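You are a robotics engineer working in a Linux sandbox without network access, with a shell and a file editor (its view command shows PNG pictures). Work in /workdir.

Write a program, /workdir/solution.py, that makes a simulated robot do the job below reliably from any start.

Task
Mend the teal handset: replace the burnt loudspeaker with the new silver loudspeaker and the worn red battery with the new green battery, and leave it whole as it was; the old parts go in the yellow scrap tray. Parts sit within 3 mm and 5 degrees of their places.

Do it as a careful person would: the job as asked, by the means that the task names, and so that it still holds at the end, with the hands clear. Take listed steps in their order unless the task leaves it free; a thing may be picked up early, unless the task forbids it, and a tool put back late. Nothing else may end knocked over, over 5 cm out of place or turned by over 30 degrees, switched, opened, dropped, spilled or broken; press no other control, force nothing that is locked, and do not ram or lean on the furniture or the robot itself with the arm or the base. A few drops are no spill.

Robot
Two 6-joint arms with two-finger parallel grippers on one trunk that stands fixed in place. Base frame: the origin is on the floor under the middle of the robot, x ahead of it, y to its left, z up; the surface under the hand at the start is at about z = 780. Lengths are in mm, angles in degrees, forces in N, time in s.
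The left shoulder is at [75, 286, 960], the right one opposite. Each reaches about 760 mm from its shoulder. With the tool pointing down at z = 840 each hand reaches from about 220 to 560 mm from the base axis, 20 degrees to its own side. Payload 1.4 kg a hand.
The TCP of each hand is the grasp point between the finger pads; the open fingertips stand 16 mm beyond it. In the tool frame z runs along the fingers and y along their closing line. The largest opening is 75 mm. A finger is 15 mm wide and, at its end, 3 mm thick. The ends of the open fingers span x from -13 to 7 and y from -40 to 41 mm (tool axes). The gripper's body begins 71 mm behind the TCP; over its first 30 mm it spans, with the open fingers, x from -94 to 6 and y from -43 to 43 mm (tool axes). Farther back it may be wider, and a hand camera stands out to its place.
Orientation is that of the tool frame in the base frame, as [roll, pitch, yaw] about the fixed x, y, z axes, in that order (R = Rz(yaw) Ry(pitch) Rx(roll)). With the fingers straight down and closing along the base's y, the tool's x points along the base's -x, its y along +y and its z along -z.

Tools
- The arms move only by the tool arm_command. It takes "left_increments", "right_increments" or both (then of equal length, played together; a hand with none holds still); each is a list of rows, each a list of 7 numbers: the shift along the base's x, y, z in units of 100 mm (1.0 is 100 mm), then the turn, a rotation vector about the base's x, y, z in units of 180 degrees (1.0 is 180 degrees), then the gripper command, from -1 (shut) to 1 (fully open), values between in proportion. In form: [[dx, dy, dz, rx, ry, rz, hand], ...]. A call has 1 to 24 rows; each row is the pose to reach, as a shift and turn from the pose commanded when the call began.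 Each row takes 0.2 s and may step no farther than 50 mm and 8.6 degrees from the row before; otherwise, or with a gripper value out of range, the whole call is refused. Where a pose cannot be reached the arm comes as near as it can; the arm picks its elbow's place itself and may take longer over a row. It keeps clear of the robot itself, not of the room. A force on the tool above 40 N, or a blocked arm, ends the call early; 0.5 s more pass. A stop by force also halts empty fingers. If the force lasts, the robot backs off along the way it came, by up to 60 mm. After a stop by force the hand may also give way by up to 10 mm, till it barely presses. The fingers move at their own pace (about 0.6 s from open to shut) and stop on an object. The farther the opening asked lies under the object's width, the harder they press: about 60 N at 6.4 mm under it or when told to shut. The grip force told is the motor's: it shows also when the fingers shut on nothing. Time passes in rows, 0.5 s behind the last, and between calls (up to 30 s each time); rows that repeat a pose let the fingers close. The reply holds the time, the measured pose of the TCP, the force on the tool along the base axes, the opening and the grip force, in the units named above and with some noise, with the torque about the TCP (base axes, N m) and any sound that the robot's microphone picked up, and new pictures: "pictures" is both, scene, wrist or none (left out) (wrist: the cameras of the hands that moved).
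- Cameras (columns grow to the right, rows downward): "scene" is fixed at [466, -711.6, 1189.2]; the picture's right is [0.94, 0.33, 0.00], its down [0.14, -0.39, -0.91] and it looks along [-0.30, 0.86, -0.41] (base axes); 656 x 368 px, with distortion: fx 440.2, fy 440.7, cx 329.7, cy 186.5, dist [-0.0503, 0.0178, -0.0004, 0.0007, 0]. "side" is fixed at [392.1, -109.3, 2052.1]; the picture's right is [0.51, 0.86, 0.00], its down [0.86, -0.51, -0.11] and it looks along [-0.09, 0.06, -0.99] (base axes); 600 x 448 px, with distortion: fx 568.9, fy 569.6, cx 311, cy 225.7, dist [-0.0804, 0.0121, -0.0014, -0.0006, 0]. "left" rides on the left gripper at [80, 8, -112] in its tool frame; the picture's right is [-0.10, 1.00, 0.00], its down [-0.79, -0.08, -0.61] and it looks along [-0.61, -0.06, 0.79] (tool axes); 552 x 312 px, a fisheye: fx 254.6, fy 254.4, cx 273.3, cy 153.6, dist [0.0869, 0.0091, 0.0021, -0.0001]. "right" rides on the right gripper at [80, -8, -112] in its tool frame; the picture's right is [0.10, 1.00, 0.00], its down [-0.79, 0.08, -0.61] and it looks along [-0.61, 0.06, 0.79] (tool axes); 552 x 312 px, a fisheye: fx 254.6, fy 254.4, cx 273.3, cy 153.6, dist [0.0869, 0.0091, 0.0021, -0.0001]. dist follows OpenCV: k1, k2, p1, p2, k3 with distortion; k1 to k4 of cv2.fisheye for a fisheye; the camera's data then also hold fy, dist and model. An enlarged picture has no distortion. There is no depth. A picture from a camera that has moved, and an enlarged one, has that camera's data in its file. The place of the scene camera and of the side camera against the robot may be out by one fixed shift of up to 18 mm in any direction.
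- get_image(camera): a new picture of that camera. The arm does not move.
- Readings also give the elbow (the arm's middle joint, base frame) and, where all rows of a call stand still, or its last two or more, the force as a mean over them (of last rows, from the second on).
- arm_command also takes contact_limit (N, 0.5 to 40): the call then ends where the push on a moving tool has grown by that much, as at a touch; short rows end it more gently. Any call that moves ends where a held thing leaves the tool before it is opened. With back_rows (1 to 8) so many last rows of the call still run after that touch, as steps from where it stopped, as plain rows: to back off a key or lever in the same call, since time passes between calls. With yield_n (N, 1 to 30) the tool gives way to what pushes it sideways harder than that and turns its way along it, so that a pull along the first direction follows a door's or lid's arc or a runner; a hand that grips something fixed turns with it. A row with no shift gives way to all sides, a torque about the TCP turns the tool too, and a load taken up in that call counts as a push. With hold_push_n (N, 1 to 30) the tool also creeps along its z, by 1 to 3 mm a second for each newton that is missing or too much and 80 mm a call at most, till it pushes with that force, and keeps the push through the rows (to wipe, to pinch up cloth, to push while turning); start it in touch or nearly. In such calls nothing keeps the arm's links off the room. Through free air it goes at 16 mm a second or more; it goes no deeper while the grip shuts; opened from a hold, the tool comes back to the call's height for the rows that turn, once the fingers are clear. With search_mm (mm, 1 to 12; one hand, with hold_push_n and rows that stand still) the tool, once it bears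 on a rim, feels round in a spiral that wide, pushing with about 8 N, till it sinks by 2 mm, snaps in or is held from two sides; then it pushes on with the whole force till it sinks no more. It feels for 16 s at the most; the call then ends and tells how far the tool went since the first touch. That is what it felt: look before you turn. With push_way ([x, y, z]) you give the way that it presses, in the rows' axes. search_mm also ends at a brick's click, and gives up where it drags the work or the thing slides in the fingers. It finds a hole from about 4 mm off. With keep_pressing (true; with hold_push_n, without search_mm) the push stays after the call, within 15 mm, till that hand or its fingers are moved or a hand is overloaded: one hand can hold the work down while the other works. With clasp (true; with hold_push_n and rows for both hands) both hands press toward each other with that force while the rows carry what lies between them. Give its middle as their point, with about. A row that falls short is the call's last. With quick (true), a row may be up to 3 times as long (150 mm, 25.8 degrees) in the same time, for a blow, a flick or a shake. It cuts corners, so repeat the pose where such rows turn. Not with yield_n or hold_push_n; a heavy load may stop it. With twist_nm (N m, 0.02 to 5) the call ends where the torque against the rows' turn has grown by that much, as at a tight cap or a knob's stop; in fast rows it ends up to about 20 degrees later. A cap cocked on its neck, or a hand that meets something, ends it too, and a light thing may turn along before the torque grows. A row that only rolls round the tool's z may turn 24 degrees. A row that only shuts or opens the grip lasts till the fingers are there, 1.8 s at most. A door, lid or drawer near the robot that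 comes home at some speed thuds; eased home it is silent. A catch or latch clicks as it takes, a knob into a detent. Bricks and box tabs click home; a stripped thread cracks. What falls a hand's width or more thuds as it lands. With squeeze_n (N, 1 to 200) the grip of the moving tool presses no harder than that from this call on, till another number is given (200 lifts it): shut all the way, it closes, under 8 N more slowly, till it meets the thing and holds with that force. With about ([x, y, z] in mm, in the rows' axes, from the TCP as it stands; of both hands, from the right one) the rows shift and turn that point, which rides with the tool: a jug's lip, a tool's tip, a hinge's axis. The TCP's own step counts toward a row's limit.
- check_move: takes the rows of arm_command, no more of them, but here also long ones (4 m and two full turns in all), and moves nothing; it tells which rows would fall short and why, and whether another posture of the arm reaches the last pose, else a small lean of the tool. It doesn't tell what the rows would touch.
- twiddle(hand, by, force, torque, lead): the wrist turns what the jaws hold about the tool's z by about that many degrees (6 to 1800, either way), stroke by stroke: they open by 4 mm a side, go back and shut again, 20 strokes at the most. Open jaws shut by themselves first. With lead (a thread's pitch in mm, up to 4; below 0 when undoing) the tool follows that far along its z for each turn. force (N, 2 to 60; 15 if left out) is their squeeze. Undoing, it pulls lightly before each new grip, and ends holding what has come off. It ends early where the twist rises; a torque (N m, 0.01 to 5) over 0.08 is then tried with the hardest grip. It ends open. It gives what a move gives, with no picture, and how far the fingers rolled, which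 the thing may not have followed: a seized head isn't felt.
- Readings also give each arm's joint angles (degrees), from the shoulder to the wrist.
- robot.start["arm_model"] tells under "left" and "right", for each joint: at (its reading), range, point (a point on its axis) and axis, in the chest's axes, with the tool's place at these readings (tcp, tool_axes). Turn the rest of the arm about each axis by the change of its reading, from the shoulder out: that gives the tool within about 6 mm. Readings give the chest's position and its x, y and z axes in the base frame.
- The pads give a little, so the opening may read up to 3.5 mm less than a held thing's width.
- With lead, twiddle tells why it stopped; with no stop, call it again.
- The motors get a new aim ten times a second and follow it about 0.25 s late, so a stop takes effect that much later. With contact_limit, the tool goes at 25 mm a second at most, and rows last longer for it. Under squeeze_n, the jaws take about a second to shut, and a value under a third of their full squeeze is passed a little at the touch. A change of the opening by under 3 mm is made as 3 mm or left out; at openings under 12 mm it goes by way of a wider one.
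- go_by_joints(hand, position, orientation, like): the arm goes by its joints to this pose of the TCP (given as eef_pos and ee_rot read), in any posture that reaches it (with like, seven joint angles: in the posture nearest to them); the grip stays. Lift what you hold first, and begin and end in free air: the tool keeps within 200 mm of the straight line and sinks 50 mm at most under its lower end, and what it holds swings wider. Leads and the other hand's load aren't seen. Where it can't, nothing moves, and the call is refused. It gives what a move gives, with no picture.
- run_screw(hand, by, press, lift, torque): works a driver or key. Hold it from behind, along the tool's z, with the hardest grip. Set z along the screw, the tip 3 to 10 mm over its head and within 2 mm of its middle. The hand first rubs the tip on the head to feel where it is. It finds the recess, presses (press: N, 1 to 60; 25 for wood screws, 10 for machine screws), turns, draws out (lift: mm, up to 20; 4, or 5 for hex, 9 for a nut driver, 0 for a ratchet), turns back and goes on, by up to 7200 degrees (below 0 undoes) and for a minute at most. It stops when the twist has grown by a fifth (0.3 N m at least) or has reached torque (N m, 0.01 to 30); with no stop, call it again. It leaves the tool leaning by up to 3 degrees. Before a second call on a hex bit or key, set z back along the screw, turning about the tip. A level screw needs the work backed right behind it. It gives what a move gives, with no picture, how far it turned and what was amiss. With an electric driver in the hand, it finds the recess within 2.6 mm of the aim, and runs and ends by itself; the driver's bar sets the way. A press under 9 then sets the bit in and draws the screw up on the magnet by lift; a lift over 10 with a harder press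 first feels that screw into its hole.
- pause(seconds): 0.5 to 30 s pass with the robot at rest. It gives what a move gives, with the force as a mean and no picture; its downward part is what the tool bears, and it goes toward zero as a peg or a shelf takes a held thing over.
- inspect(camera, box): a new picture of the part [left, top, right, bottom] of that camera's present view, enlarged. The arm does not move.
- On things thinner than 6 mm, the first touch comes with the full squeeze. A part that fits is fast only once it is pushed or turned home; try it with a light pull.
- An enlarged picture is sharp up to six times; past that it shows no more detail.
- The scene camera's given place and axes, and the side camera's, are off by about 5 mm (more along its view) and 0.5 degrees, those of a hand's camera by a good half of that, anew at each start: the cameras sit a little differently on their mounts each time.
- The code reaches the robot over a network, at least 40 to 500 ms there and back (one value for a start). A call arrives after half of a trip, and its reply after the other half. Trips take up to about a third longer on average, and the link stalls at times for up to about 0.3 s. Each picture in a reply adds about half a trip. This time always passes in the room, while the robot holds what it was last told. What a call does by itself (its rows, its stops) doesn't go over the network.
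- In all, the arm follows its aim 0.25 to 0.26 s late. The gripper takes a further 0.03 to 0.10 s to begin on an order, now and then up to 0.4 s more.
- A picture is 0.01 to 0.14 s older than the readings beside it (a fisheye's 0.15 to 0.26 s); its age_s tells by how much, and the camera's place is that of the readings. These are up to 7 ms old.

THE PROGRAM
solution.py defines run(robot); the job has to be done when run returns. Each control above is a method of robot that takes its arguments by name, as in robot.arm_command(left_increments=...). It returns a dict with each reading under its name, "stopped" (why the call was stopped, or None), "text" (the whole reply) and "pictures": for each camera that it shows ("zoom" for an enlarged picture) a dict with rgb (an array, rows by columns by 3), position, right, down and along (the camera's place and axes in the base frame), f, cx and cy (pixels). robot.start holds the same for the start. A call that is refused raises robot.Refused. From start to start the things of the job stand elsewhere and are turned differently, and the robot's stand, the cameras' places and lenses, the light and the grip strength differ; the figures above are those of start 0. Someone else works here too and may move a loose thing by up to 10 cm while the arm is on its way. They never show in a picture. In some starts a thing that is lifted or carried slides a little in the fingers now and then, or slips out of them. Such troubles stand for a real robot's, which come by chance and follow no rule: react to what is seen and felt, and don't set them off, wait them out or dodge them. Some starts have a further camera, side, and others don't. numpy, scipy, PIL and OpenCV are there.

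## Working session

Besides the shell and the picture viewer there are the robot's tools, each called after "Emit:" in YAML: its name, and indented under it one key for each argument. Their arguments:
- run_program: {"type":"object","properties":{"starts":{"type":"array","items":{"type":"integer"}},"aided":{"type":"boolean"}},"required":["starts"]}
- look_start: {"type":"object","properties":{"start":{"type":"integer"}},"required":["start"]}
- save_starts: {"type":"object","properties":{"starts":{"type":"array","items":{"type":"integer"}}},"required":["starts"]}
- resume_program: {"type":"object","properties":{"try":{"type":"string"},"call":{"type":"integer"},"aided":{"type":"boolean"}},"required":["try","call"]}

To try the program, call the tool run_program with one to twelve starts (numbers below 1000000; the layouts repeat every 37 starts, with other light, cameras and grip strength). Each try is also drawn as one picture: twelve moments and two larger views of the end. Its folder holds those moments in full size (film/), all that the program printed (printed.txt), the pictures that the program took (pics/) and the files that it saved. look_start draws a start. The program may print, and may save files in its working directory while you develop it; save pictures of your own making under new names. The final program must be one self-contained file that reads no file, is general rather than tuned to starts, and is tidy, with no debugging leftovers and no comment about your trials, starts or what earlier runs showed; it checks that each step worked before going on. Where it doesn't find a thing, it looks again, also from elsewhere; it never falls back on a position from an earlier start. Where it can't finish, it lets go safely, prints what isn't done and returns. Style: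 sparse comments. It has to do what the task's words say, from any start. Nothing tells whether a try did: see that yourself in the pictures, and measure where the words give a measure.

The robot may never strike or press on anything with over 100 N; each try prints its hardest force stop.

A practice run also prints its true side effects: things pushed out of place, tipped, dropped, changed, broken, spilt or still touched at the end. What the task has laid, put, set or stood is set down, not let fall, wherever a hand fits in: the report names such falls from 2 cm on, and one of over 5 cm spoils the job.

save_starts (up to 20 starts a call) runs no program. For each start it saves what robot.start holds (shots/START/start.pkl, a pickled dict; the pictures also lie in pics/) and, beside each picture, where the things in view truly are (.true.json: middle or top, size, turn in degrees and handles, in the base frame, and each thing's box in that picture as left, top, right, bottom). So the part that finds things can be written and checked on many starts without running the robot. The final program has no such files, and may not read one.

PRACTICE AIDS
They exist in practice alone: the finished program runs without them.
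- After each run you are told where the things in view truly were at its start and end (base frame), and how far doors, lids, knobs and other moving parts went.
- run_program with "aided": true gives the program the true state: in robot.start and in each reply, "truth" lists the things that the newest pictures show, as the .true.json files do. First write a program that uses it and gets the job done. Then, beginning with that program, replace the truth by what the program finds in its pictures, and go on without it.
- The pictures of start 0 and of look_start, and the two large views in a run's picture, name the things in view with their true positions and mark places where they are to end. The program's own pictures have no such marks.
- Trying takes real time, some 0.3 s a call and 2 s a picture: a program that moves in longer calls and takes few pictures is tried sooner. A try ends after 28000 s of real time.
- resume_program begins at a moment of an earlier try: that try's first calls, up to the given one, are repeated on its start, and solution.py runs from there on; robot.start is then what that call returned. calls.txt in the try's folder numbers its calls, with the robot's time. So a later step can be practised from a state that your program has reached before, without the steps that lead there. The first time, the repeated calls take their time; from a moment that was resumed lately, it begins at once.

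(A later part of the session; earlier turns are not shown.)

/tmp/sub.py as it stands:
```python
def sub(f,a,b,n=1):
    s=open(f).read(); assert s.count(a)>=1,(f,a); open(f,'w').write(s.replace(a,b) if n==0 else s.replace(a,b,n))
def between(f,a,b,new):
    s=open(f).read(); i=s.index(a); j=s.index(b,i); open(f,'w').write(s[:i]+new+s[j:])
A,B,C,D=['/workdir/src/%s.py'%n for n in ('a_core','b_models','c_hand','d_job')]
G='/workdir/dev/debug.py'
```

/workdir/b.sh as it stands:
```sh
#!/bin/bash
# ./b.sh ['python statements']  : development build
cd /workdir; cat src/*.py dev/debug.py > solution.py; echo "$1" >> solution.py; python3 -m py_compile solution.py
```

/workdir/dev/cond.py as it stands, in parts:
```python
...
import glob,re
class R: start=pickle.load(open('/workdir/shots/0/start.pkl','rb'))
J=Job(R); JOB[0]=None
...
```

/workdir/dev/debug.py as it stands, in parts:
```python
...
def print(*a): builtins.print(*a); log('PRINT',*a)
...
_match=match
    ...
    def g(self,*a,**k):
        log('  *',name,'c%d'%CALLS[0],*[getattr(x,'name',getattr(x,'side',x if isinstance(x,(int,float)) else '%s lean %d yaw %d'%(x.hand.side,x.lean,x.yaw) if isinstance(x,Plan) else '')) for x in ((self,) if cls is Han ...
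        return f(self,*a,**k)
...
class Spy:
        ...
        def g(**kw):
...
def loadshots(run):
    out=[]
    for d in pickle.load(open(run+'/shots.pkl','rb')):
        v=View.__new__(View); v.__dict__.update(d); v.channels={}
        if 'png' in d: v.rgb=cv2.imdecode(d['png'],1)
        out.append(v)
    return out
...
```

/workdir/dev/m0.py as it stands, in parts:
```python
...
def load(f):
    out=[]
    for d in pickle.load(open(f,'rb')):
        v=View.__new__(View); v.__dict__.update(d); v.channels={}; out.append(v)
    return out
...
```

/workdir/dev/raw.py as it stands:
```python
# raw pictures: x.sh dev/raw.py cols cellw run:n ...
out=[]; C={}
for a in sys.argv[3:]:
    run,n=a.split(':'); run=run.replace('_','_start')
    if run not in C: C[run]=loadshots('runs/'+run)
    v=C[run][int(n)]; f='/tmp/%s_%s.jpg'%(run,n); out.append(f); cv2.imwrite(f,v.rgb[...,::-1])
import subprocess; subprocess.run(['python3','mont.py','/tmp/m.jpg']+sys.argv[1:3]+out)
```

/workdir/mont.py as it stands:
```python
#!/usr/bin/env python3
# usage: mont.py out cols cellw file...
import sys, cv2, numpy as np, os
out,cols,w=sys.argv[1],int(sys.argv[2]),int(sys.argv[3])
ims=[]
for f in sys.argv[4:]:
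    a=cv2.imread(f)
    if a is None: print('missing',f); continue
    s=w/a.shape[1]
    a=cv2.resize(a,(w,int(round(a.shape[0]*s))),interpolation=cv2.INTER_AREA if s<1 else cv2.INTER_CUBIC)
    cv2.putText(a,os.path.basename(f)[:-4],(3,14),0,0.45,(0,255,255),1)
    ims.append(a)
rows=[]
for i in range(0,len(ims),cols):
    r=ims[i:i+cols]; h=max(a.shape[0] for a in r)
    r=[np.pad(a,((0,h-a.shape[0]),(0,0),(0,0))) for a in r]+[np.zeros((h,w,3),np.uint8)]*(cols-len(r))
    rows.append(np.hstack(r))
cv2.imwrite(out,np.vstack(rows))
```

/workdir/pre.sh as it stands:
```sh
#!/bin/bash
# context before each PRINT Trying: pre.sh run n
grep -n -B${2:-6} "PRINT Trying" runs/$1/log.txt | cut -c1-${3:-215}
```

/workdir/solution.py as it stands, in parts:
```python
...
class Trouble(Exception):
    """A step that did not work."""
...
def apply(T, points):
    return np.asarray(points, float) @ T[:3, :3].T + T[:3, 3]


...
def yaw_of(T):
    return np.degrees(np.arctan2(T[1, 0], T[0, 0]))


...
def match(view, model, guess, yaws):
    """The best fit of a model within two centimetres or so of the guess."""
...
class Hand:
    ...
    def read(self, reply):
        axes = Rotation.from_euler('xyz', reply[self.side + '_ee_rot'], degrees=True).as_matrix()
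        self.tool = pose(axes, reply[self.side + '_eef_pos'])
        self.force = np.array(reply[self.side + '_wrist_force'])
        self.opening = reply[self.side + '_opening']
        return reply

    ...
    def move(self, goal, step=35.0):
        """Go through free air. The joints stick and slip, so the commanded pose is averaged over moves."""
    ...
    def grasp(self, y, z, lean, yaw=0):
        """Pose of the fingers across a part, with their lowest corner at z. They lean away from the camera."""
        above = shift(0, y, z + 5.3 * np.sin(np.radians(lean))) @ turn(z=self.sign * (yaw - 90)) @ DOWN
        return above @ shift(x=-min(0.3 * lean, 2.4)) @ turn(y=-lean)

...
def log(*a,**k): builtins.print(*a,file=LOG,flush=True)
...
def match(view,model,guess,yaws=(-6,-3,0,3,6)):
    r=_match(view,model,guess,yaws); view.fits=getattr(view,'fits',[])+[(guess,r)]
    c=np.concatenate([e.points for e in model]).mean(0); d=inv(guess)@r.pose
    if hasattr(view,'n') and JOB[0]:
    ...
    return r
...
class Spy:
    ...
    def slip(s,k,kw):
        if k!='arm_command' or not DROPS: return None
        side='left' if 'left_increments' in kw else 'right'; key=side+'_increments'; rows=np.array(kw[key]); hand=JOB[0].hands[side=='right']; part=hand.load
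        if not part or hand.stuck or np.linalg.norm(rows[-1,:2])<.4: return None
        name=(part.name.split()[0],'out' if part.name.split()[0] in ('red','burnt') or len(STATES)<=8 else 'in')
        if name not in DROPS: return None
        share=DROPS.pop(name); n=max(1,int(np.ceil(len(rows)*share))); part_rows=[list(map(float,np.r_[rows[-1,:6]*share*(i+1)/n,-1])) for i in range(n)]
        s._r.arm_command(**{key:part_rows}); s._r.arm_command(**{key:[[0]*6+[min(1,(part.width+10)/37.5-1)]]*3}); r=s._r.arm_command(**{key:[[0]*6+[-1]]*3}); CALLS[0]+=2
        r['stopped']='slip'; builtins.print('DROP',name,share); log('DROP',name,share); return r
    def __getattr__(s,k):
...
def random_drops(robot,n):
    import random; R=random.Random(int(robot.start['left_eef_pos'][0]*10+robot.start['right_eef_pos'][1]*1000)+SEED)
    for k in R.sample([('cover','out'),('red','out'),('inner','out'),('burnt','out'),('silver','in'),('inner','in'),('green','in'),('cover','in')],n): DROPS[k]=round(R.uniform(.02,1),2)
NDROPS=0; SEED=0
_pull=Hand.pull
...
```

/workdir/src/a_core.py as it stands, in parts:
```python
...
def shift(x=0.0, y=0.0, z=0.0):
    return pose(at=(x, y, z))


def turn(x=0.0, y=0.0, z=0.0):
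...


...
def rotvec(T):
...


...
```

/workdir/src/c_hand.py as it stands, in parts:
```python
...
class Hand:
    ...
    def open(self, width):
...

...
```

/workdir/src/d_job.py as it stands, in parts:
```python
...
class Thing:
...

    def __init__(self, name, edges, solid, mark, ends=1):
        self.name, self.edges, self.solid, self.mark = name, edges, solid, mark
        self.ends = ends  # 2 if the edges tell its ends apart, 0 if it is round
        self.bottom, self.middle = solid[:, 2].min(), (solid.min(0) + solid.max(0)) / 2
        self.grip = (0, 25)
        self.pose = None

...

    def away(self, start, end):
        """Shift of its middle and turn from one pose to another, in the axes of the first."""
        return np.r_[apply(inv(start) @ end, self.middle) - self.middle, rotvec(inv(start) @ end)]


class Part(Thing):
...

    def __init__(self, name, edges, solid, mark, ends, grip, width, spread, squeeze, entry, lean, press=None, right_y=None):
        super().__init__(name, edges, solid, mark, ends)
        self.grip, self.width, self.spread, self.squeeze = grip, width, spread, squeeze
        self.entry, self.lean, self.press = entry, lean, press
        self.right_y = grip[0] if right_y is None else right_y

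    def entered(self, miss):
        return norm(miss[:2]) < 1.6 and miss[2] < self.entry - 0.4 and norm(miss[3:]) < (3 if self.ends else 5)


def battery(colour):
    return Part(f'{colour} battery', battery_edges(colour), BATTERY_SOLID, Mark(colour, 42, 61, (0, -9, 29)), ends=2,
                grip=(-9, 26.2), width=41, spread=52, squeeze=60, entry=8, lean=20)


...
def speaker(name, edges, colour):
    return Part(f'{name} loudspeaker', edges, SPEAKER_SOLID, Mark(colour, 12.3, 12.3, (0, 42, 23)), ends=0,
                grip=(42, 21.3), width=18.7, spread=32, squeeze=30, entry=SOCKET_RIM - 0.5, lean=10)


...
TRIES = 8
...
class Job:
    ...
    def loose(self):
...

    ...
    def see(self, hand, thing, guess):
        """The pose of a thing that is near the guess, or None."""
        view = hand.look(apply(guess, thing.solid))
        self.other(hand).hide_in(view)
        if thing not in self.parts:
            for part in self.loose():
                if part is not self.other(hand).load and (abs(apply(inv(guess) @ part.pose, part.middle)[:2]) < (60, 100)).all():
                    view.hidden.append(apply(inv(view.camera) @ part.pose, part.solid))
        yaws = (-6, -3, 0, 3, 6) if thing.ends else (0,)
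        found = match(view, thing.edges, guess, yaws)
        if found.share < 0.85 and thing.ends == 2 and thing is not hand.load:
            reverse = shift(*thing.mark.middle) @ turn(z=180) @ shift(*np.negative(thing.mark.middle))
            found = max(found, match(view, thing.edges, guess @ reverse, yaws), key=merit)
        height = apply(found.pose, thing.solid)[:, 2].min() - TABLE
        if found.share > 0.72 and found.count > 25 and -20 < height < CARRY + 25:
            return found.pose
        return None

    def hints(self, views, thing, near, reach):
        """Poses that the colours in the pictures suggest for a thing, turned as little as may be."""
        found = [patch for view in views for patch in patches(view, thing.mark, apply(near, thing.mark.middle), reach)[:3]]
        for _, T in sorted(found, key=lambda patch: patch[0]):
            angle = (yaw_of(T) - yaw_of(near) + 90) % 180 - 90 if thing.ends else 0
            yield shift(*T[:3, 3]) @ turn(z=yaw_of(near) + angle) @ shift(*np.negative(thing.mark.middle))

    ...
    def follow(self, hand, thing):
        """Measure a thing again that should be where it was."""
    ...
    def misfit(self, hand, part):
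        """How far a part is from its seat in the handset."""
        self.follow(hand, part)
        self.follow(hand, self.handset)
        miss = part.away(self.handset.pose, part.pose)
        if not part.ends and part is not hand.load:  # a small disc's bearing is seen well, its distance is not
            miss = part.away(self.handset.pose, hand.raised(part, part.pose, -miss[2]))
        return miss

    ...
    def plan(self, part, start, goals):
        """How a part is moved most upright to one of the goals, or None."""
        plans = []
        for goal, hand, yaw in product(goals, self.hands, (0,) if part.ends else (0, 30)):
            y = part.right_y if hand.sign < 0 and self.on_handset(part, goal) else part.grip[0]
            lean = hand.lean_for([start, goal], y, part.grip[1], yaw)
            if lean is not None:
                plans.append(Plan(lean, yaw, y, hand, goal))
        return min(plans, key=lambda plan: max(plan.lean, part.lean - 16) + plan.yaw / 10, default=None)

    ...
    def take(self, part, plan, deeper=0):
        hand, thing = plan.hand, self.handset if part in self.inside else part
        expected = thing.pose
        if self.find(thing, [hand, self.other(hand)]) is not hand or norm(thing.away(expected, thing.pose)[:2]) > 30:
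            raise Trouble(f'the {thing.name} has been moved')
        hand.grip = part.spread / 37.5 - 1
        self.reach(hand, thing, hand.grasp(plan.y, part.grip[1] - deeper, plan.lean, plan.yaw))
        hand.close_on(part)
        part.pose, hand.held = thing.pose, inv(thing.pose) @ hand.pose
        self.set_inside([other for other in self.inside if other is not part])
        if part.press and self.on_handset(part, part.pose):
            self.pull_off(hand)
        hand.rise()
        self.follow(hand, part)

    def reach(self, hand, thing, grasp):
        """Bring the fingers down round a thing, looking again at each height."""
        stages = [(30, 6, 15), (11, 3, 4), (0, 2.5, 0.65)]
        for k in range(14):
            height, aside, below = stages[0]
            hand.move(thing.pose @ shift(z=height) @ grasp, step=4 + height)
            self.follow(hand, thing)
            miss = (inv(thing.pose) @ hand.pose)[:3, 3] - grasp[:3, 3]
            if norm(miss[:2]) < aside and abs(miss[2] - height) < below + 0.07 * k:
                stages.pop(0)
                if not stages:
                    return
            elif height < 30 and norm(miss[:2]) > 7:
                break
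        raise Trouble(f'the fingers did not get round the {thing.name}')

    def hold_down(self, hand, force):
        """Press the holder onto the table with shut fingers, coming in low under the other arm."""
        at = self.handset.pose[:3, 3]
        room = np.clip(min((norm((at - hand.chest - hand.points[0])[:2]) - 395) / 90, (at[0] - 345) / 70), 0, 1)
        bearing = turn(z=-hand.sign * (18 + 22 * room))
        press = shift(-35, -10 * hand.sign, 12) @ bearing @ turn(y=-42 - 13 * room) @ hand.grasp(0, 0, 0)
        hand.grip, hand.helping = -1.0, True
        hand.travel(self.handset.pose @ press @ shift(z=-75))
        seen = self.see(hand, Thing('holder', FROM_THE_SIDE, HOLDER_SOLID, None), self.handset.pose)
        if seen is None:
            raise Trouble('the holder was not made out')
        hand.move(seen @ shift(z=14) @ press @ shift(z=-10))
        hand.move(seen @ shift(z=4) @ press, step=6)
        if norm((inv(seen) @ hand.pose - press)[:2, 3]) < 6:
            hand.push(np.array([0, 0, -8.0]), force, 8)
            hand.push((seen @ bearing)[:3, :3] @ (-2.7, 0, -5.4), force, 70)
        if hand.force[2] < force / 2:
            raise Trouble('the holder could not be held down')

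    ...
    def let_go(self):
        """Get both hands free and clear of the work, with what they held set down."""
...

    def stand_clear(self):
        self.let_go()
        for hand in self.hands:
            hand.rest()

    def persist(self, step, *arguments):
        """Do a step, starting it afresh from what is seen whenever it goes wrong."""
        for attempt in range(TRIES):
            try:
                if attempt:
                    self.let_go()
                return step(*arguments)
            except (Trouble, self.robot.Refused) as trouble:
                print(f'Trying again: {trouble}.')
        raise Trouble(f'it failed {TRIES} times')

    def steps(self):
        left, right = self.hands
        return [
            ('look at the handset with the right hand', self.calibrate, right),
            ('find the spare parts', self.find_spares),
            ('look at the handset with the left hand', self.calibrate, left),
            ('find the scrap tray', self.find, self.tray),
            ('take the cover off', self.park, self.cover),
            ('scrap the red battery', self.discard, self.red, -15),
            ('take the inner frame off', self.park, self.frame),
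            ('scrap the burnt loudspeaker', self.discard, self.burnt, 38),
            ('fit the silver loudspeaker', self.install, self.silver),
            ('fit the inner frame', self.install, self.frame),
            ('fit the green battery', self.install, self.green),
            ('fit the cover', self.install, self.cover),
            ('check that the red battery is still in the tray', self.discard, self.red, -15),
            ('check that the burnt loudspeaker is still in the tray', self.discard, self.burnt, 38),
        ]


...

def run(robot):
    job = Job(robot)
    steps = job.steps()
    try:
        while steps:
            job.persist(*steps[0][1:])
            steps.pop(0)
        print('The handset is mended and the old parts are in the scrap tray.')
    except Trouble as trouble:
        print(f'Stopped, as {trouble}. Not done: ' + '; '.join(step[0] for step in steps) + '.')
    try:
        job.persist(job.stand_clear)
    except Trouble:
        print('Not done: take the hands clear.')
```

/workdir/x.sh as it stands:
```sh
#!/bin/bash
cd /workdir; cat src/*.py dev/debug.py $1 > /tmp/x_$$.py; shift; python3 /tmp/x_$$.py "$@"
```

```bash
cd /workdir && ./x.sh dev/raw.py 3 500 045_39:18 045_40:136 045_41:119 045_42:16 045_43:41 045_43:42 045_23:135 045_41:121 045_23:40
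```

```text
(no output)
```

View /tmp/m.jpg

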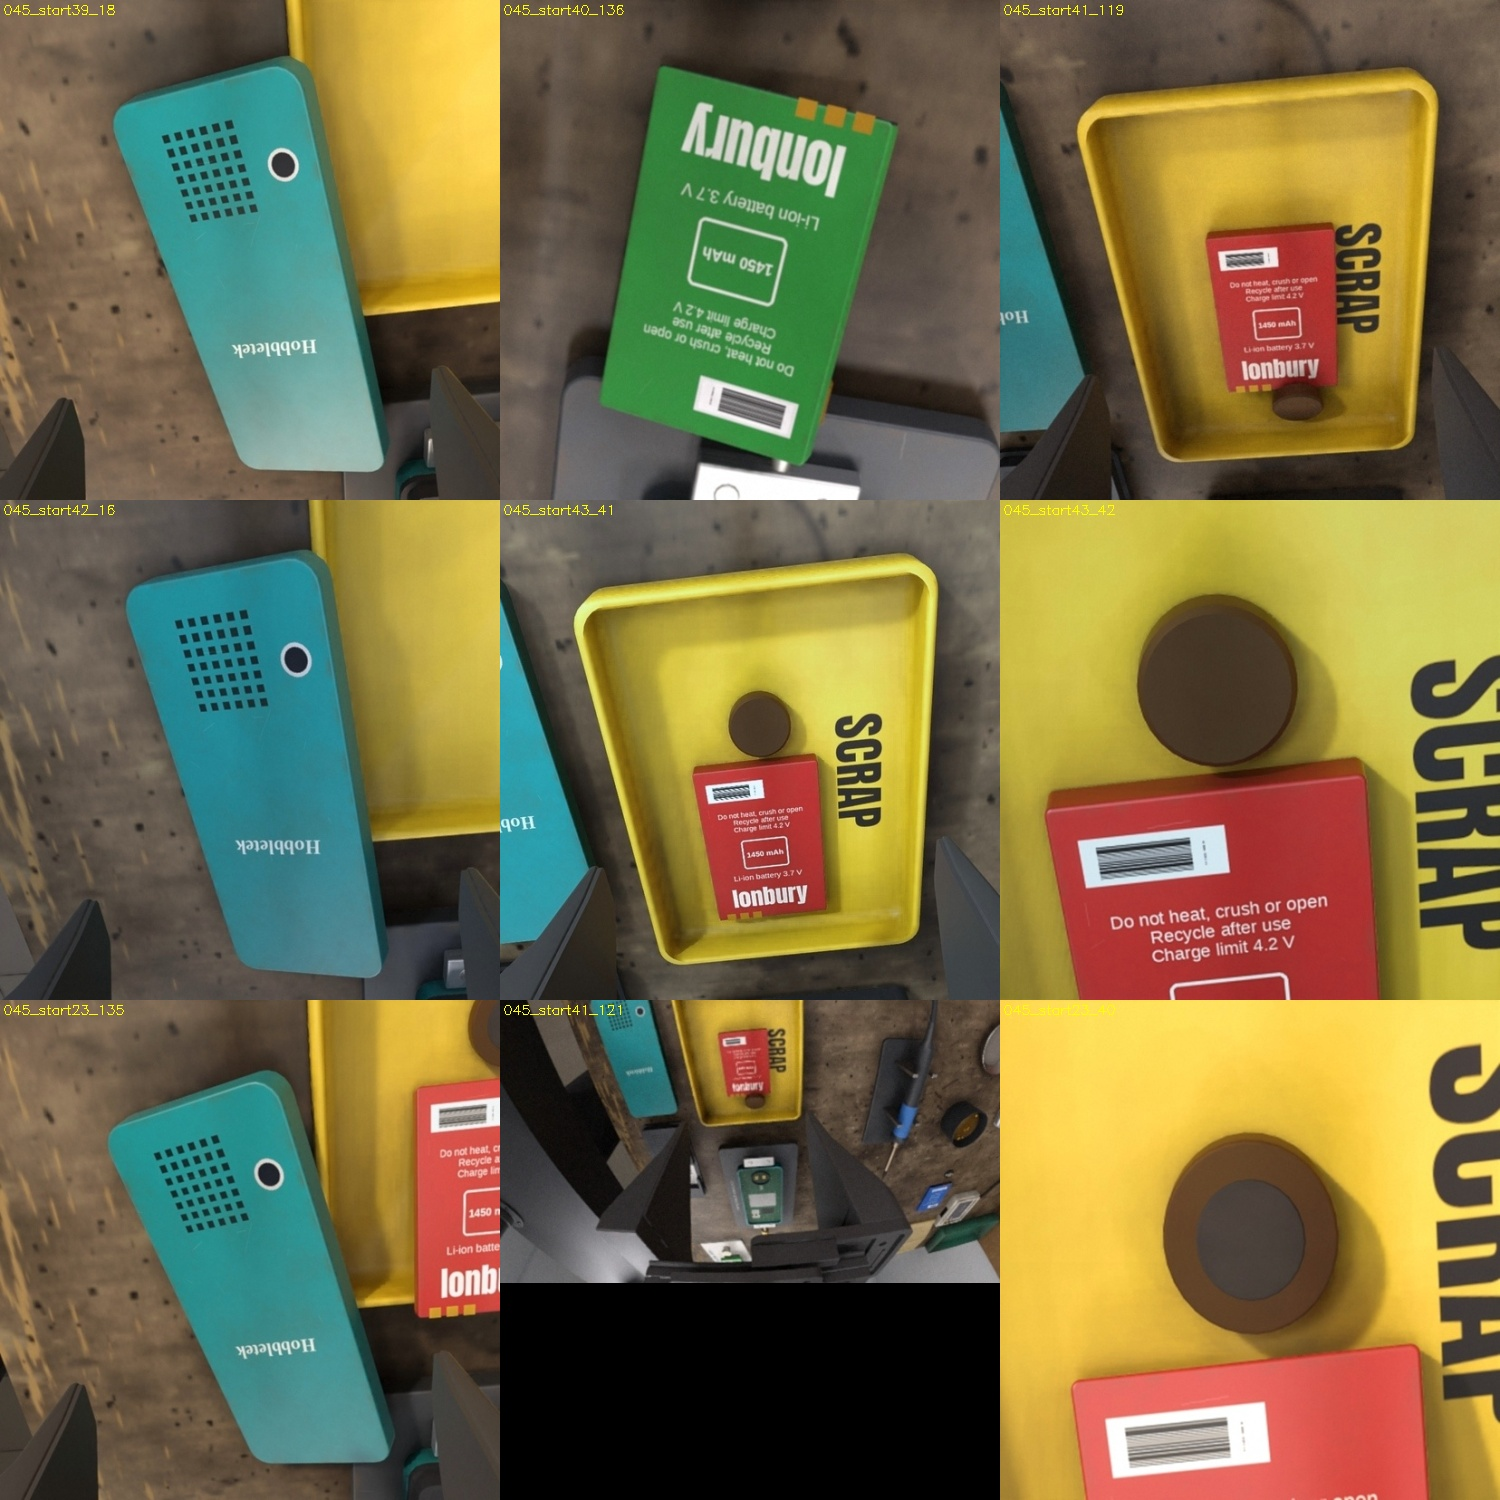

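```bash
cd /workdir && n=$(grep -n "Trying again: the cover is not where" runs/045_start23/log.txt | head -1 | cut -d: -f1); tail -n +$n runs/045_start23/log.txt | grep -v pause | sed -n 1,36p | cut -c1-150; echo;  n=$(grep -n "out of reach\.$" runs/045_start42/log.txt | head -1 | cut -d: -f1); tail -n +$n runs/045_start42/log.txt | grep -v pause | sed -n 1,22p | cut -c1-150
```

```text
PRINT Trying again: the cover is not where it was.
  * let_go c495
        c496 l t595 n2 [ 0.7 -0.2 42.4] -> [385.5 222.9  87.3] F [ 2.1 -1.1 -1.2] op 65.8 q108/49
  * install c497 cover
  * take c497 cover left lean 0 yaw 0
  * find c497 cover 
        c498 l t598 n1 [-0.6  0.5 15.4] -> [384.5 223.  103.1] F [ 0.2 -0.6 -1.4] op 74.8 q106/52
      see v140 c500 l cover 0.69 159 at [402.05 222.05  -1.62] [  1.46 -11.31  13.05] moved [ 0.    2.47 -0.72]
      see v140 c500 l cover 0.54 125 at [400.38 208.89  -4.65] [  -1.31    0.08 -166.89] moved [-0.41 -1.4  -3.74]
      see v142 c502 l cover 0.92 211 at [401.93 225.77  13.81] [  2.51 -21.33  12.99] moved [-0.16  2.44 14.72]
        c503 l t603 n3 [-16.3   2.5 -45. ] -> [369.9 225.5  57.6] F [ 2.9 -1.5 -1.4] op 65.8 q135/16
      see v143 c505 l cover 0.99 228 at [400.95 223.44  15.22] [  2.72 -21.37  13.89] moved [-0.87 -2.04  1.86]
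        c506 l t605 n2 [  5.5  -0.8 -15.9] -> [374.3 225.7  41.8] F [-2.7  1.9 -0.1] op 65.8 q135/12
      see v144 c508 l cover 1.00 195 at [401.22 224.    14.85] [  2.78 -21.58  14.01] moved [ 0.23  0.48 -0.49]
        c509 l t608 n3 [  4.2   1.3 -10.5] -> [378.1 226.5  33.2] F [-2.9 -0.8  8.4] op 65.6 q135/10
      see v145 c511 l cover 1.00 185 at [401.33 225.19  14.5 ] [  2.87 -21.5   14.18] moved [ 0.24  1.12 -0.48]
        c512 l t611 n1 [ 0.4  1.1 -0.9] -> [378.  226.9  32.7] F [-4.8 -3.4 12.4] op 65.6 q135/9
      see v146 c514 l cover 1.00 185 at [401.27 225.41  14.17] [  2.89 -21.44  14.2 ] moved [-0.12  0.23 -0.3 ]
        c515 l t614 n1 [ 0.2  0.5 -0.8] -> [378.  227.3  32.5] F [-2.9 -3.5 14.1] op 65.6 q135/9
      see v147 c517 l cover 1.00 185 at [401.19 225.74  13.98] [  2.9  -21.44  14.21] moved [-0.07  0.34 -0.18]
        c518 l t616 n1 [ 0.2  0.5 -0.7] -> [378.  227.4  32.5] F [-3.3 -3.5 14.8] op 65.6 q135/9
      see v148 c520 l cover 1.00 185 at [401.21 225.85  13.96] [  2.91 -21.43  14.22] moved [ 0.04  0.1  -0.03]
        c521 l t619 n1 [ 0.3  0.3 -0.6] -> [378.2 227.7  32.2] F [-7.1 -3.6 16.7] op 65.6 q135/10
      see v149 c523 l cover 1.00 185 at [401.19 226.06  13.66] [  2.92 -21.41  14.22] moved [-0.08  0.21 -0.29]
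        c524 l t622 n1 [ 0.2  0.4 -0.8] -> [378.2 228.2  32.2] F [-5.9 -5.7 21.5] op 65.6 q136/9
      see v150 c526 l cover 1.00 185 at [401.14 226.42  13.25] [  2.97 -21.41  14.21] moved [-0.11  0.36 -0.4 ]
        c527 l t624 n1 [ 0.1  0.5 -1. ] -> [378.1 228.4  31.8] F [-7.6 -7.6 26. ] op 65.6 q136/9
      see v151 c529 l cover 1.00 185 at [401.03 226.74  12.95] [  2.99 -21.38  14.24] moved [-0.13  0.34 -0.26]
        c530 l t627 n1 [ 0.1  0.4 -0.9] -> [377.9 228.2  31.7] F [-7.5 -5.3 26.5] op 65.6 q136/9
      see v152 c532 l cover 1.00 185 at [400.91 226.49  12.98] [  3.02 -21.32  14.23] moved [-0.16 -0.22  0.09]
        c533 l t630 n1 [ 0.1  0.  -0.6] -> [377.8 227.9  31.2] F [-7.8 -4.7 26.3] op 65.6 q135/9
      see v153 c535 l cover 1.00 185 at [400.89 226.44  12.7 ] [  3.   -21.31  14.23] moved [-0.13 -0.04 -0.25]
        c536 l t632 n1 [ 0.2  0.2 -0.7] -> [377.5 228.4  30.4] F [-8.6 -6.2 28.5] op 65.6 q135/9
      see v154 c538 l cover 1.00 185 at [400.34 226.82  11.89] [  3.09 -21.18  14.25] moved [-0.71  0.5  -0.59]
        c539 l t635 n1 [-0.2  0.5 -1.1] -> [377.2 228.5  29.8] F [-8.5 -7.5 29.9] op 65.6 q135/9
      see v155 c541 l cover 1.00 185 at [400.24 227.07  11.31] [  3.13 -21.09  14.24] moved [-0.24  0.27 -0.53]

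PRINT Trying again: the cover is out of reach.
  * let_go c184
  * park c184 cover
  * take c184 cover left lean 0 yaw 0
  * find c184 cover 
        c185 l t203 n6 [ 72.5 -41.4   0.4] -> [340.8 152.1 103.2] F [-3.4  2.2 -0.7] op 74.9 q102/59
      see v70 c188 l cover 1.00 230 at [339.18 143.06  13.46] [  1.82 -21.25   8.4 ] moved [ 5.01  4.41 13.68]
        c189 l t207 n3 [-16.3   2.1 -48.3] -> [325.9 152.9  54.7] F [ 2.  -0.1  0.7] op 65.9 q127/28
      see v71 c192 l cover 1.00 229 at [339.54 141.46  12.09] [  1.26 -22.04   7.75] moved [-0.39 -1.64 -1.31]
        c193 l t211 n2 [  7.1  -0.2 -19.3] -> [331.7 152.5  36.2] F [-0.2 -0.5  2. ] op 65.9 q129/22
      see v72 c195 l cover 1.00 202 at [339.74 142.23  11.63] [  1.2  -22.25   7.89] moved [ 0.11  0.74 -0.54]
        c196 l t214 n3 [  4.6   1.6 -10.9] -> [336.2 155.4  26.6] F [-3.1  0.6  0.7] op 65.9 q129/19
      see v73 c198 l cover 1.00 187 at [339.87 142.08  11.23] [  1.17 -22.14   7.91] moved [-0.05 -0.17 -0.41]
        c199 l t216 n1 [ 0.4 -0.4 -1. ] -> [336.1 155.2  26.3] F [-3.3  0.8  7.7] op 65.9 q129/20
      see v74 c201 l cover 1.00 187 at [339.69 142.3   11.25] [  1.2  -22.12   7.89] moved [-0.12  0.24  0.08]
        c202 l t219 n1 [ 0.2 -0.  -0.6] -> [336.3 155.5  26.1] F [-2.2 -3.2  9.6] op 65.9 q129/19
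      see v75 c204 l cover 0.99 188 at [339.57 142.53  11.17] [  1.18 -22.09   7.95] moved [-0.12  0.25 -0.04]
        c205 l t221 n1 [ 0.1 -0.1 -0.7] -> [336.  155.3  26.1] F [-0.9 -1.3  9.9] op 65.9 q130/19
      see v76 c207 l cover 0.99 186 at [339.46 141.95  10.88] [  1.17 -22.07   7.94] moved [-0.29 -0.55 -0.2 ]
        c208 l t224 n1 [ 0.2 -0.7 -0.9] -> [336.  155.3  26.1] F [-2.3 -1.9 12.3] op 65.9 q130/19
      see v77 c210 l cover 1.00 189 at [339.39 142.04  10.68] [  1.19 -22.07   7.95] moved [-0.12  0.1  -0.16]
        c211 l t226 n1 [ 0.2 -0.2 -0.9] -> [335.9 155.4  25.9] F [-3.2 -2.  15. ] op 65.9 q130/19
```

```bash
cd /workdir && cat > dev/tilt.py <<'EOF'
class R: start=pickle.load(open('/workdir/shots/0/start.pkl','rb'))
J=Job(R); JOB[0]=None
P={p.name.replace(' ','_'):p for p in J.parts+[J.tray,J.handset]}
C={}
for a in sys.argv[1:]:
    run,n=a.split(':'); run=run.replace('_','_start')
    if run not in C: C[run]=loadshots('runs/'+run)
    v=C[run][int(n)]; t=P[v.thing]; g=v.fits[0][0]; out=[]
    t0=time.time()
    for tilt in ((0,0),(18,0),(-18,0),(0,20),(0,-20)):
        f=_match(v,t.edges,g@shift(*t.middle)@turn(*tilt)@shift(*-t.middle),(-6,-3,0,3,6)); out.append('%.2f'%f.share+(str(np.round(rotvec(f.pose))) if f.share>.72 else ''))
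    builtins.print(a,v.thing,*out,'%.1fs'%(time.time()-t0))
EOF
./x.sh dev/tilt.py 045_39:16 045_39:18 045_40:134 045_40:136 045_42:14 045_42:16 045_23:133 045_23:135 045_23:136
```

```text
045_39:16 cover 0.30 0.45 0.53 0.27 1.00[  3. -22.   9.] 0.8s
045_39:18 cover 0.67 0.49 0.37 0.57 1.00[  3. -21.   9.] 0.6s
045_40:134 green_battery 0.40 0.96[14. 18. -3.] 0.38 0.99[13. 18. -3.] 0.31 0.5s
045_40:136 green_battery 0.42 0.97[14. 18. -3.] 0.45 0.99[13. 18. -3.] 0.32 0.5s
045_42:14 cover 0.65 0.48 0.37 0.55 1.00[  2. -21.   8.] 0.8s
045_42:16 cover 0.57 0.49 0.36 0.55 1.00[  2. -21.   8.] 0.6s
045_23:133 cover 0.18 0.40 0.21 0.26 0.53 0.7s
045_23:135 cover 0.65 0.43 0.39 0.53 0.98[  3. -22.  13.] 0.6s
045_23:136 cover 0.79[-0. -0. 13.] 0.35 0.28 0.62 0.52 0.8s
```

```bash
cd /workdir && python3 - <<'EOF'
exec(open('/tmp/sub.py').read())
sub(D,'''    def away(self, start, end):''','''    def turned(self, T, *angles):
        """The pose turned about the middle of its mark."""
        return T @ shift(*self.mark.middle) @ turn(*angles) @ shift(*np.negative(self.mark.middle))

    def away(self, start, end):''')
between(D,'''        if found.share < 0.85 and thing.ends == 2''','''        height = apply(found.pose''','''        if thing in self.loose() + [self.green] and thing is not hand.load and thing.ends:
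            for angles in ((0, 0, 180), (0, 20, 0), (0, -20, 0), (18, 0, 0), (-18, 0, 0)):
                if found.share < 0.85:
                    found = max(found, match(view, thing.edges, thing.turned(guess, *angles), yaws), key=merit)
''')
sub(D,"        if thing in self.loose() + [self.green] and thing is not hand.load and thing.ends:\n","        if thing in self.parts and thing.ends and thing is not hand.load:  # it may lie the other way round, or lean\n")
sub(D,"self.ends = ends  # 2 if the edges tell its ends apart, 0 if it is round","self.round = round")
sub(D,"def __init__(self, name, edges, solid, mark, ends=1):","def __init__(self, name, edges, solid, mark, round=False):")
sub(D,"def __init__(self, name, edges, solid, mark, ends, grip, width, spread, squeeze, entry, lean, press=None, right_y=None):\n        super().__init__(name, edges, solid, mark, ends)","def __init__(self, name, edges, solid, mark, grip, width, spread, squeeze, entry, lean, press=None, right_y=None, round=False):\n        super().__init__(name, edges, solid, mark, round)")
sub(D,", ends=2,\n",",\n",0)
sub(D,", ends=0,\n",", round=True,\n",0)
sub(D,"(3 if self.ends else 5)","(5 if self.round else 3)")
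sub(D,"(-6, -3, 0, 3, 6) if thing.ends else (0,)","(0,) if thing.round else (-6, -3, 0, 3, 6)")
sub(D,"thing in self.parts and thing.ends and","thing in self.parts and not thing.round and")
sub(D,"angle = (yaw_of(T) - yaw_of(near) + 90) % 180 - 90 if thing.ends else 0","angle = 0 if thing.round else (yaw_of(T) - yaw_of(near) + 90) % 180 - 90")
sub(D,"not part.ends","part.round",0)
sub(D,"(0,) if part.ends else (0, 30)","(0, 30) if part.round else (0,)")
sub(D,"self.reach(hand, thing, hand.grasp(plan.y, part.grip[1] - deeper, plan.lean, plan.yaw))","self.reach(hand, thing, hand.grasp(plan.y, part.grip[1] - deeper, plan.lean, plan.yaw), part.top)")
sub(D,"self.bottom, self.middle = solid[:, 2].min(), (solid.min(0) + solid.max(0)) / 2","self.bottom, self.top, self.middle = solid[:, 2].min(), solid[:, 2].max(), (solid.min(0) + solid.max(0)) / 2")
between(D,"    def reach(self, hand, thing, grasp):","    def hold_down",'''    def reach(self, hand, thing, grasp, top):
        """Bring the fingers down round a thing, looking again at each height. If they meet something, below its top will do."""
        stages = [(30, 6, 15), (11, 3, 4), (0, 2.5, 0.65)]
        for k in range(14):
            height, aside, below = stages[0]
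            hand.move(thing.pose @ shift(z=height) @ grasp, step=4 + height)
            self.follow(hand, thing)
            tips = (inv(thing.pose) @ hand.pose)[:3, 3]
            miss = tips - grasp[:3, 3] - (0, 0, height)
            stands = hand.force[2] > 5 and tips[2] < top - 0.7
            if norm(miss[:2]) < aside and (abs(miss[2]) < below + 0.07 * k or stands):
                stages.pop(0)
                if not stages:
                    return
            elif height < 30 and (norm(miss[:2]) > 7 or hand.force[2] > 13):
                break
        raise Trouble(f'the fingers did not get round the {thing.name}')

''')
between(D,"    def persist(self","    def steps(self):",'''    def persist(self, step, *arguments):
        """Do a step, starting it afresh from what is seen whenever it goes wrong, and tell whether it worked."""
        for _ in range(TRIES):
            try:
                self.let_go()
                step(*arguments)
                return True
            except (Trouble, self.robot.Refused) as trouble:
                print(f'Trouble: {trouble}.')
        return False

''')
sub(D,"""    def stand_clear(self):
        self.let_go()
""","""    def stand_clear(self):
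""")
sub(D,"'check that the red battery is still in the tray'","'scrap the red battery'")
sub(D,"'check that the burnt loudspeaker is still in the tray'","'scrap the burnt loudspeaker'")
sub(D,'''    def steps(self):
''','''    def steps(self):
        """The steps in their order; the last two check that the old parts still lie in the tray."""
''')
s=open(D).read(); s=s[:s.index('def run(robot):')]+'''def run(robot):
    job = Job(robot)
    done = {name: False for name, *_ in job.steps()}
    for name, step, *arguments in job.steps():
        done[name] = job.persist(step, *arguments)
        only_scrap_astray = step == job.discard and arguments[0] not in job.inside
        if not done[name] and not only_scrap_astray:
            break
    done['take the hands clear'] = job.persist(job.stand_clear)
    if all(done.values()):
        print('The handset is mended and the old parts are in the scrap tray.')
    else:
        print('Not done: ' + '; '.join(name for name in done if not done[name]) + '.')
'''
open(D,'w').write(s)
# harness: slips in the lift
sub(G,"        if not part or hand.stuck or np.linalg.norm(rows[-1,:2])<.4: return None\n","        if not part or hand.stuck: return None\n")
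sub(G,"        share=DROPS.pop(name);","        if (np.linalg.norm(rows[-1,:2])<.4 if DROPS[name]>0 else np.linalg.norm(rows[-1,:2])>.1 or rows[-1,2]<.07): return None\n        tag=DROPS[name]; share=abs(DROPS.pop(name));")
sub(G,"builtins.print('DROP',name,share); log('DROP',name,share)","builtins.print('DROP',*name,tag); log('DROP',name,tag)")
sub(G,"DROPS[k]=round(R.uniform(.02,1),2)","DROPS[k]=round(R.uniform(.02,1),2) if R.random()>LIFT else -round(R.uniform(.3,1),2)")
sub(G,"NDROPS=0; SEED=0","NDROPS=0; SEED=0; LIFT=.5")
EOF
sed -i 's/PRINT Trying/PRINT Trouble/' pre.sh; grep -n "ends" src/d_job.py; ./b.sh 'TRIES=5; NDROPS=4; LIFT=1'; python3 -m pyflakes solution.py 2>/dev/null | head
```

```text
(no output)
```

Emit:
run_program:
  starts: [44,45,46,47]

```text
start 44: the program ran to its end; ended at 795 s after 671 calls; force stops 0; side effects: none; picture: runs/046_start44/film.png
truly, at the start (base frame, mm): silver loudspeaker middle [410.0, -139.0, 797.0], turned -104.0 degrees; green battery middle [397.0, -195.0, 797.0], turned -104.0 degrees; teal handset middle [410.0, 50.0, 797.0], turned -90.0 degrees; inner frame middle [410.0, 50.0, 805.0], turned -90.0 degrees; teal cover middle [410.0, 50.0, 809.0], turned -90.0 degrees; yellow scrap tray top [405.0, 240.0, 784.0], turned -90.0 degrees; yellow scrap tray middle [405.0, 240.0, 790.0], turned -90.0 degrees; steel phone holder middle [410.0, 50.0, 789.0], turned -90.0 degrees; soldering iron middle [565.0, 176.0, 811.0], turned 0.0 degrees; speaker board middle [525.0, 50.0, 781.0], turned -90.0 degrees; iron rest middle [565.0, 185.0, 800.0], turned -90.0 degrees; spares block middle [396.0, -172.0, 787.0], turned -104.0 degrees; brass wool middle [675.0, 150.0, 794.0]; brass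 wool pot middle [675.0, 150.0, 795.0], turned -90.0 degrees; iron cord middle [552.0, 448.0, 786.0]
truly, at the end (base frame, mm): silver loudspeaker middle [410.0, 90.0, 800.0], turned -88.0 degrees; green battery middle [409.0, 40.0, 806.0], turned -90.0 degrees; teal handset middle [410.0, 48.0, 797.0], turned -90.0 degrees; inner frame middle [410.0, 48.0, 805.0], turned -90.0 degrees; teal cover middle [410.0, 48.0, 809.0], turned -90.0 degrees; burnt loudspeaker middle [405.0, 283.0, 787.0], turned -91.0 degrees; worn red battery middle [404.0, 226.0, 787.0], turned -90.0 degrees; yellow scrap tray top [405.0, 240.0, 784.0], turned -90.0 degrees; yellow scrap tray middle [405.0, 240.0, 790.0], turned -90.0 degrees; iron cord middle [552.0, 448.0, 786.0]; spares block middle [396.0, -172.0, 787.0], turned -104.0 degrees; SIM adapter middle [632.0, 473.0, 781.0], turned 4.0 degrees; soldering iron middle [565.0, 176.0, 811.0], turned 0.0 degrees; iron rest middle [565.0, 185.0, 800.0], turned -90.0 degrees; plastic card middle [665.0, 507.0, 780.0], turned -178.0 degrees
DROP inner out -0.5
Trouble: the inner frame slipped out of the fingers.
DROP burnt out -0.52
Trouble: the burnt loudspeaker slipped out of the fingers.
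DROP silver in -0.38
Trouble: the silver loudspeaker slipped out of the fingers.
DROP cover in -0.65
Trouble: the cover slipped out of the fingers.
The handset is mended and the old parts are in the scrap tray.

start 45: the program ran to its end; ended at 728 s after 625 calls; force stops 0; side effects: none; picture: runs/046_start45/film.png
truly, at the start (base frame, mm): silver loudspeaker middle [467.0, -103.0, 797.0], turned -75.0 degrees; green battery middle [481.0, -160.0, 797.0], turned -75.0 degrees; teal handset middle [510.0, 50.0, 797.0], turned -90.0 degrees; inner frame middle [510.0, 50.0, 805.0], turned -90.0 degrees; teal cover middle [510.0, 50.0, 809.0], turned -90.0 degrees; yellow scrap tray top [505.0, 240.0, 784.0], turned -90.0 degrees; steel phone holder middle [510.0, 50.0, 789.0], turned -90.0 degrees; yellow scrap tray middle [505.0, 240.0, 790.0], turned -90.0 degrees; spares block middle [470.0, -140.0, 787.0], turned -75.0 degrees; speaker board middle [625.0, 50.0, 781.0], turned -90.0 degrees; soldering iron middle [665.0, 176.0, 811.0], turned 0.0 degrees; iron rest middle [665.0, 185.0, 800.0], turned -90.0 degrees
truly, at the end (base frame, mm): silver loudspeaker middle [510.0, 93.0, 800.0], turned -90.0 degrees; green battery middle [510.0, 41.0, 806.0], turned -90.0 degrees; teal handset middle [510.0, 51.0, 797.0], turned -90.0 degrees; inner frame middle [510.0, 51.0, 805.0], turned -90.0 degrees; teal cover middle [510.0, 51.0, 809.0], turned -90.0 degrees; burnt loudspeaker middle [505.0, 283.0, 787.0], turned -90.0 degrees; worn red battery middle [505.0, 228.0, 787.0], turned -90.0 degrees; yellow scrap tray top [505.0, 240.0, 784.0], turned -90.0 degrees; yellow scrap tray middle [505.0, 240.0, 790.0], turned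 -90.0 degrees; iron cord middle [652.0, 448.0, 786.0]; spares block middle [470.0, -140.0, 787.0], turned -75.0 degrees
DROP cover out -0.94
Trouble: the cover slipped out of the fingers.
DROP burnt out -0.59
Trouble: the burnt loudspeaker slipped out of the fingers.
DROP inner in -0.51
Trouble: the inner frame slipped out of the fingers.
DROP green in -0.42
Trouble: the green battery slipped out of the fingers.
The handset is mended and the old parts are in the scrap tray.

start 46: the program ran to its end; ended at 588 s after 553 calls; force stops 0; side effects: none; picture: runs/046_start46/film.png
truly, at the start (base frame, mm): silver loudspeaker middle [268.0, -89.0, 797.0], turned -65.0 degrees; green battery middle [293.0, -141.0, 797.0], turned -65.0 degrees; teal handset middle [360.0, 100.0, 797.0], turned -90.0 degrees; inner frame middle [360.0, 100.0, 805.0], turned -90.0 degrees; teal cover middle [360.0, 100.0, 809.0], turned -90.0 degrees; yellow scrap tray top [355.0, 290.0, 784.0], turned -90.0 degrees; spares block middle [278.0, -124.0, 787.0], turned -65.0 degrees; steel phone holder middle [360.0, 100.0, 789.0], turned -90.0 degrees; yellow scrap tray middle [355.0, 290.0, 790.0], turned -90.0 degrees; speaker board middle [475.0, 100.0, 781.0], turned -90.0 degrees; soldering iron middle [515.0, 226.0, 811.0], turned 0.0 degrees; iron rest middle [515.0, 235.0, 800.0], turned -90.0 degrees; brass wool middle [625.0, 200.0, 794.0]; brass wool pot middle [625.0, 200.0, 795.0], turned -90.0 degrees; screw dish middle [645.0, 300.0, 787.0], turned -90.0 degrees; iron cord middle [502.0, 498.0, 786.0]
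truly, at the end (base frame, mm): silver loudspeaker middle [360.0, 142.0, 800.0], turned -91.0 degrees; green battery middle [360.0, 91.0, 806.0], turned -90.0 degrees; teal handset middle [360.0, 100.0, 797.0], turned -90.0 degrees; inner frame middle [360.0, 100.0, 805.0], turned -90.0 degrees; teal cover middle [360.0, 100.0, 809.0], turned -90.0 degrees; burnt loudspeaker middle [356.0, 330.0, 787.0], turned -116.0 degrees; worn red battery middle [356.0, 277.0, 787.0], turned -90.0 degrees; yellow scrap tray top [355.0, 290.0, 784.0], turned -90.0 degrees; yellow scrap tray middle [355.0, 290.0, 790.0], turned -90.0 degrees; iron cord middle [502.0, 498.0, 786.0]; station heat knob middle [599.0, 514.0, 807.0], turned to -120.0 degrees (shut -120.0, open 120.0); SIM adapter middle [582.0, 523.0, 781.0], turned 4.0 degrees; soldering iron middle [515.0, 226.0, 811.0], turned 0.0 degrees; iron rest middle [515.0, 235.0, 800.0], turned -90.0 degrees; spares block middle [278.0, -124.0, 787.0], turned -65.0 degrees; plastic card middle [616.0, 556.0, 780.0], turned -178.0 degrees
truly, parts that move: station heat knob turns from -120 (shut) to 120 (open) degrees: -120 at the start, -120 to -120 on the way, -120 at the end; top drawer slides from 0 (shut) to 273 (open) mm: 0 at the start, 0 to 0 on the way, 0 at the end
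DROP cover out -0.59
Trouble: the cover slipped out of the fingers.
DROP burnt out -0.93
Trouble: the burnt loudspeaker slipped out of the fingers.
DROP silver in -0.35
Trouble: the silver loudspeaker slipped out of the fingers.
DROP green in -0.44
Trouble: the green battery slipped out of the fingers.
The handset is mended and the old parts are in the scrap tray.

start 47: the program ran to its end; ended at 683 s after 599 calls; force stops 0; side effects: none; picture: runs/046_start47/film.png
truly, at the start (base frame, mm): silver loudspeaker middle [314.0, -173.0, 797.0], turned -105.0 degrees; green battery middle [300.0, -229.0, 797.0], turned -105.0 degrees; teal handset middle [360.0, 0.0, 797.0], turned -90.0 degrees; inner frame middle [360.0, 0.0, 805.0], turned -90.0 degrees; teal cover middle [360.0, 0.0, 809.0], turned -90.0 degrees; yellow scrap tray top [355.0, 190.0, 784.0], turned -90.0 degrees; spares block middle [299.0, -206.0, 787.0], turned -105.0 degrees; yellow scrap tray middle [355.0, 190.0, 790.0], turned -90.0 degrees; steel phone holder middle [360.0, 0.0, 789.0], turned -90.0 degrees; soldering iron middle [515.0, 126.0, 811.0], turned 0.0 degrees; iron rest middle [515.0, 135.0, 800.0], turned -90.0 degrees; speaker board middle [475.0, 0.0, 781.0], turned -90.0 degrees; brass wool middle [625.0, 100.0, 794.0]; brass wool pot middle [625.0, 100.0, 795.0], turned -90.0 degrees; iron cord middle [502.0, 398.0, 786.0]; screw dish middle [645.0, 200.0, 787.0], turned -90.0 degrees
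truly, at the end (base frame, mm): silver loudspeaker middle [359.0, 40.0, 800.0], turned -90.0 degrees; green battery middle [359.0, -12.0, 806.0], turned -90.0 degrees; teal handset middle [359.0, -2.0, 797.0], turned -90.0 degrees; inner frame middle [359.0, -2.0, 805.0], turned -90.0 degrees; teal cover middle [359.0, -2.0, 809.0], turned -90.0 degrees; burnt loudspeaker middle [355.0, 230.0, 787.0], turned -35.0 degrees; worn red battery middle [355.0, 178.0, 787.0], turned -90.0 degrees; yellow scrap tray top [355.0, 190.0, 784.0], turned -90.0 degrees; iron cord middle [502.0, 398.0, 786.0]; spares block middle [299.0, -206.0, 787.0], turned -105.0 degrees; yellow scrap tray middle [355.0, 190.0, 790.0], turned -90.0 degrees; SIM adapter middle [582.0, 423.0, 781.0], turned 4.0 degrees; station heat knob middle [599.0, 414.0, 807.0], turned to -120.0 degrees (shut -120.0, open 120.0); plastic card middle [616.0, 456.0, 780.0], turned -178.0 degrees; sticker film middle [628.0, 504.0, 781.0], turned -166.0 degrees; soldering station middle [638.0, 394.0, 805.0], turned -148.0 degrees
truly, parts that move: station heat knob turns from -120 (shut) to 120 (open) degrees: -120 at the start, -120 to -120 on the way, -120 at the end
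DROP red out -0.32
Trouble: the red battery slipped out of the fingers.
DROP burnt out -0.92
Trouble: the burnt loudspeaker slipped out of the fingers.
DROP green in -0.77
Trouble: the green battery slipped out of the fingers.
DROP cover in -0.95
Trouble: the cover slipped out of the fingers.
The handset is mended and the old parts are in the scrap tray.
```

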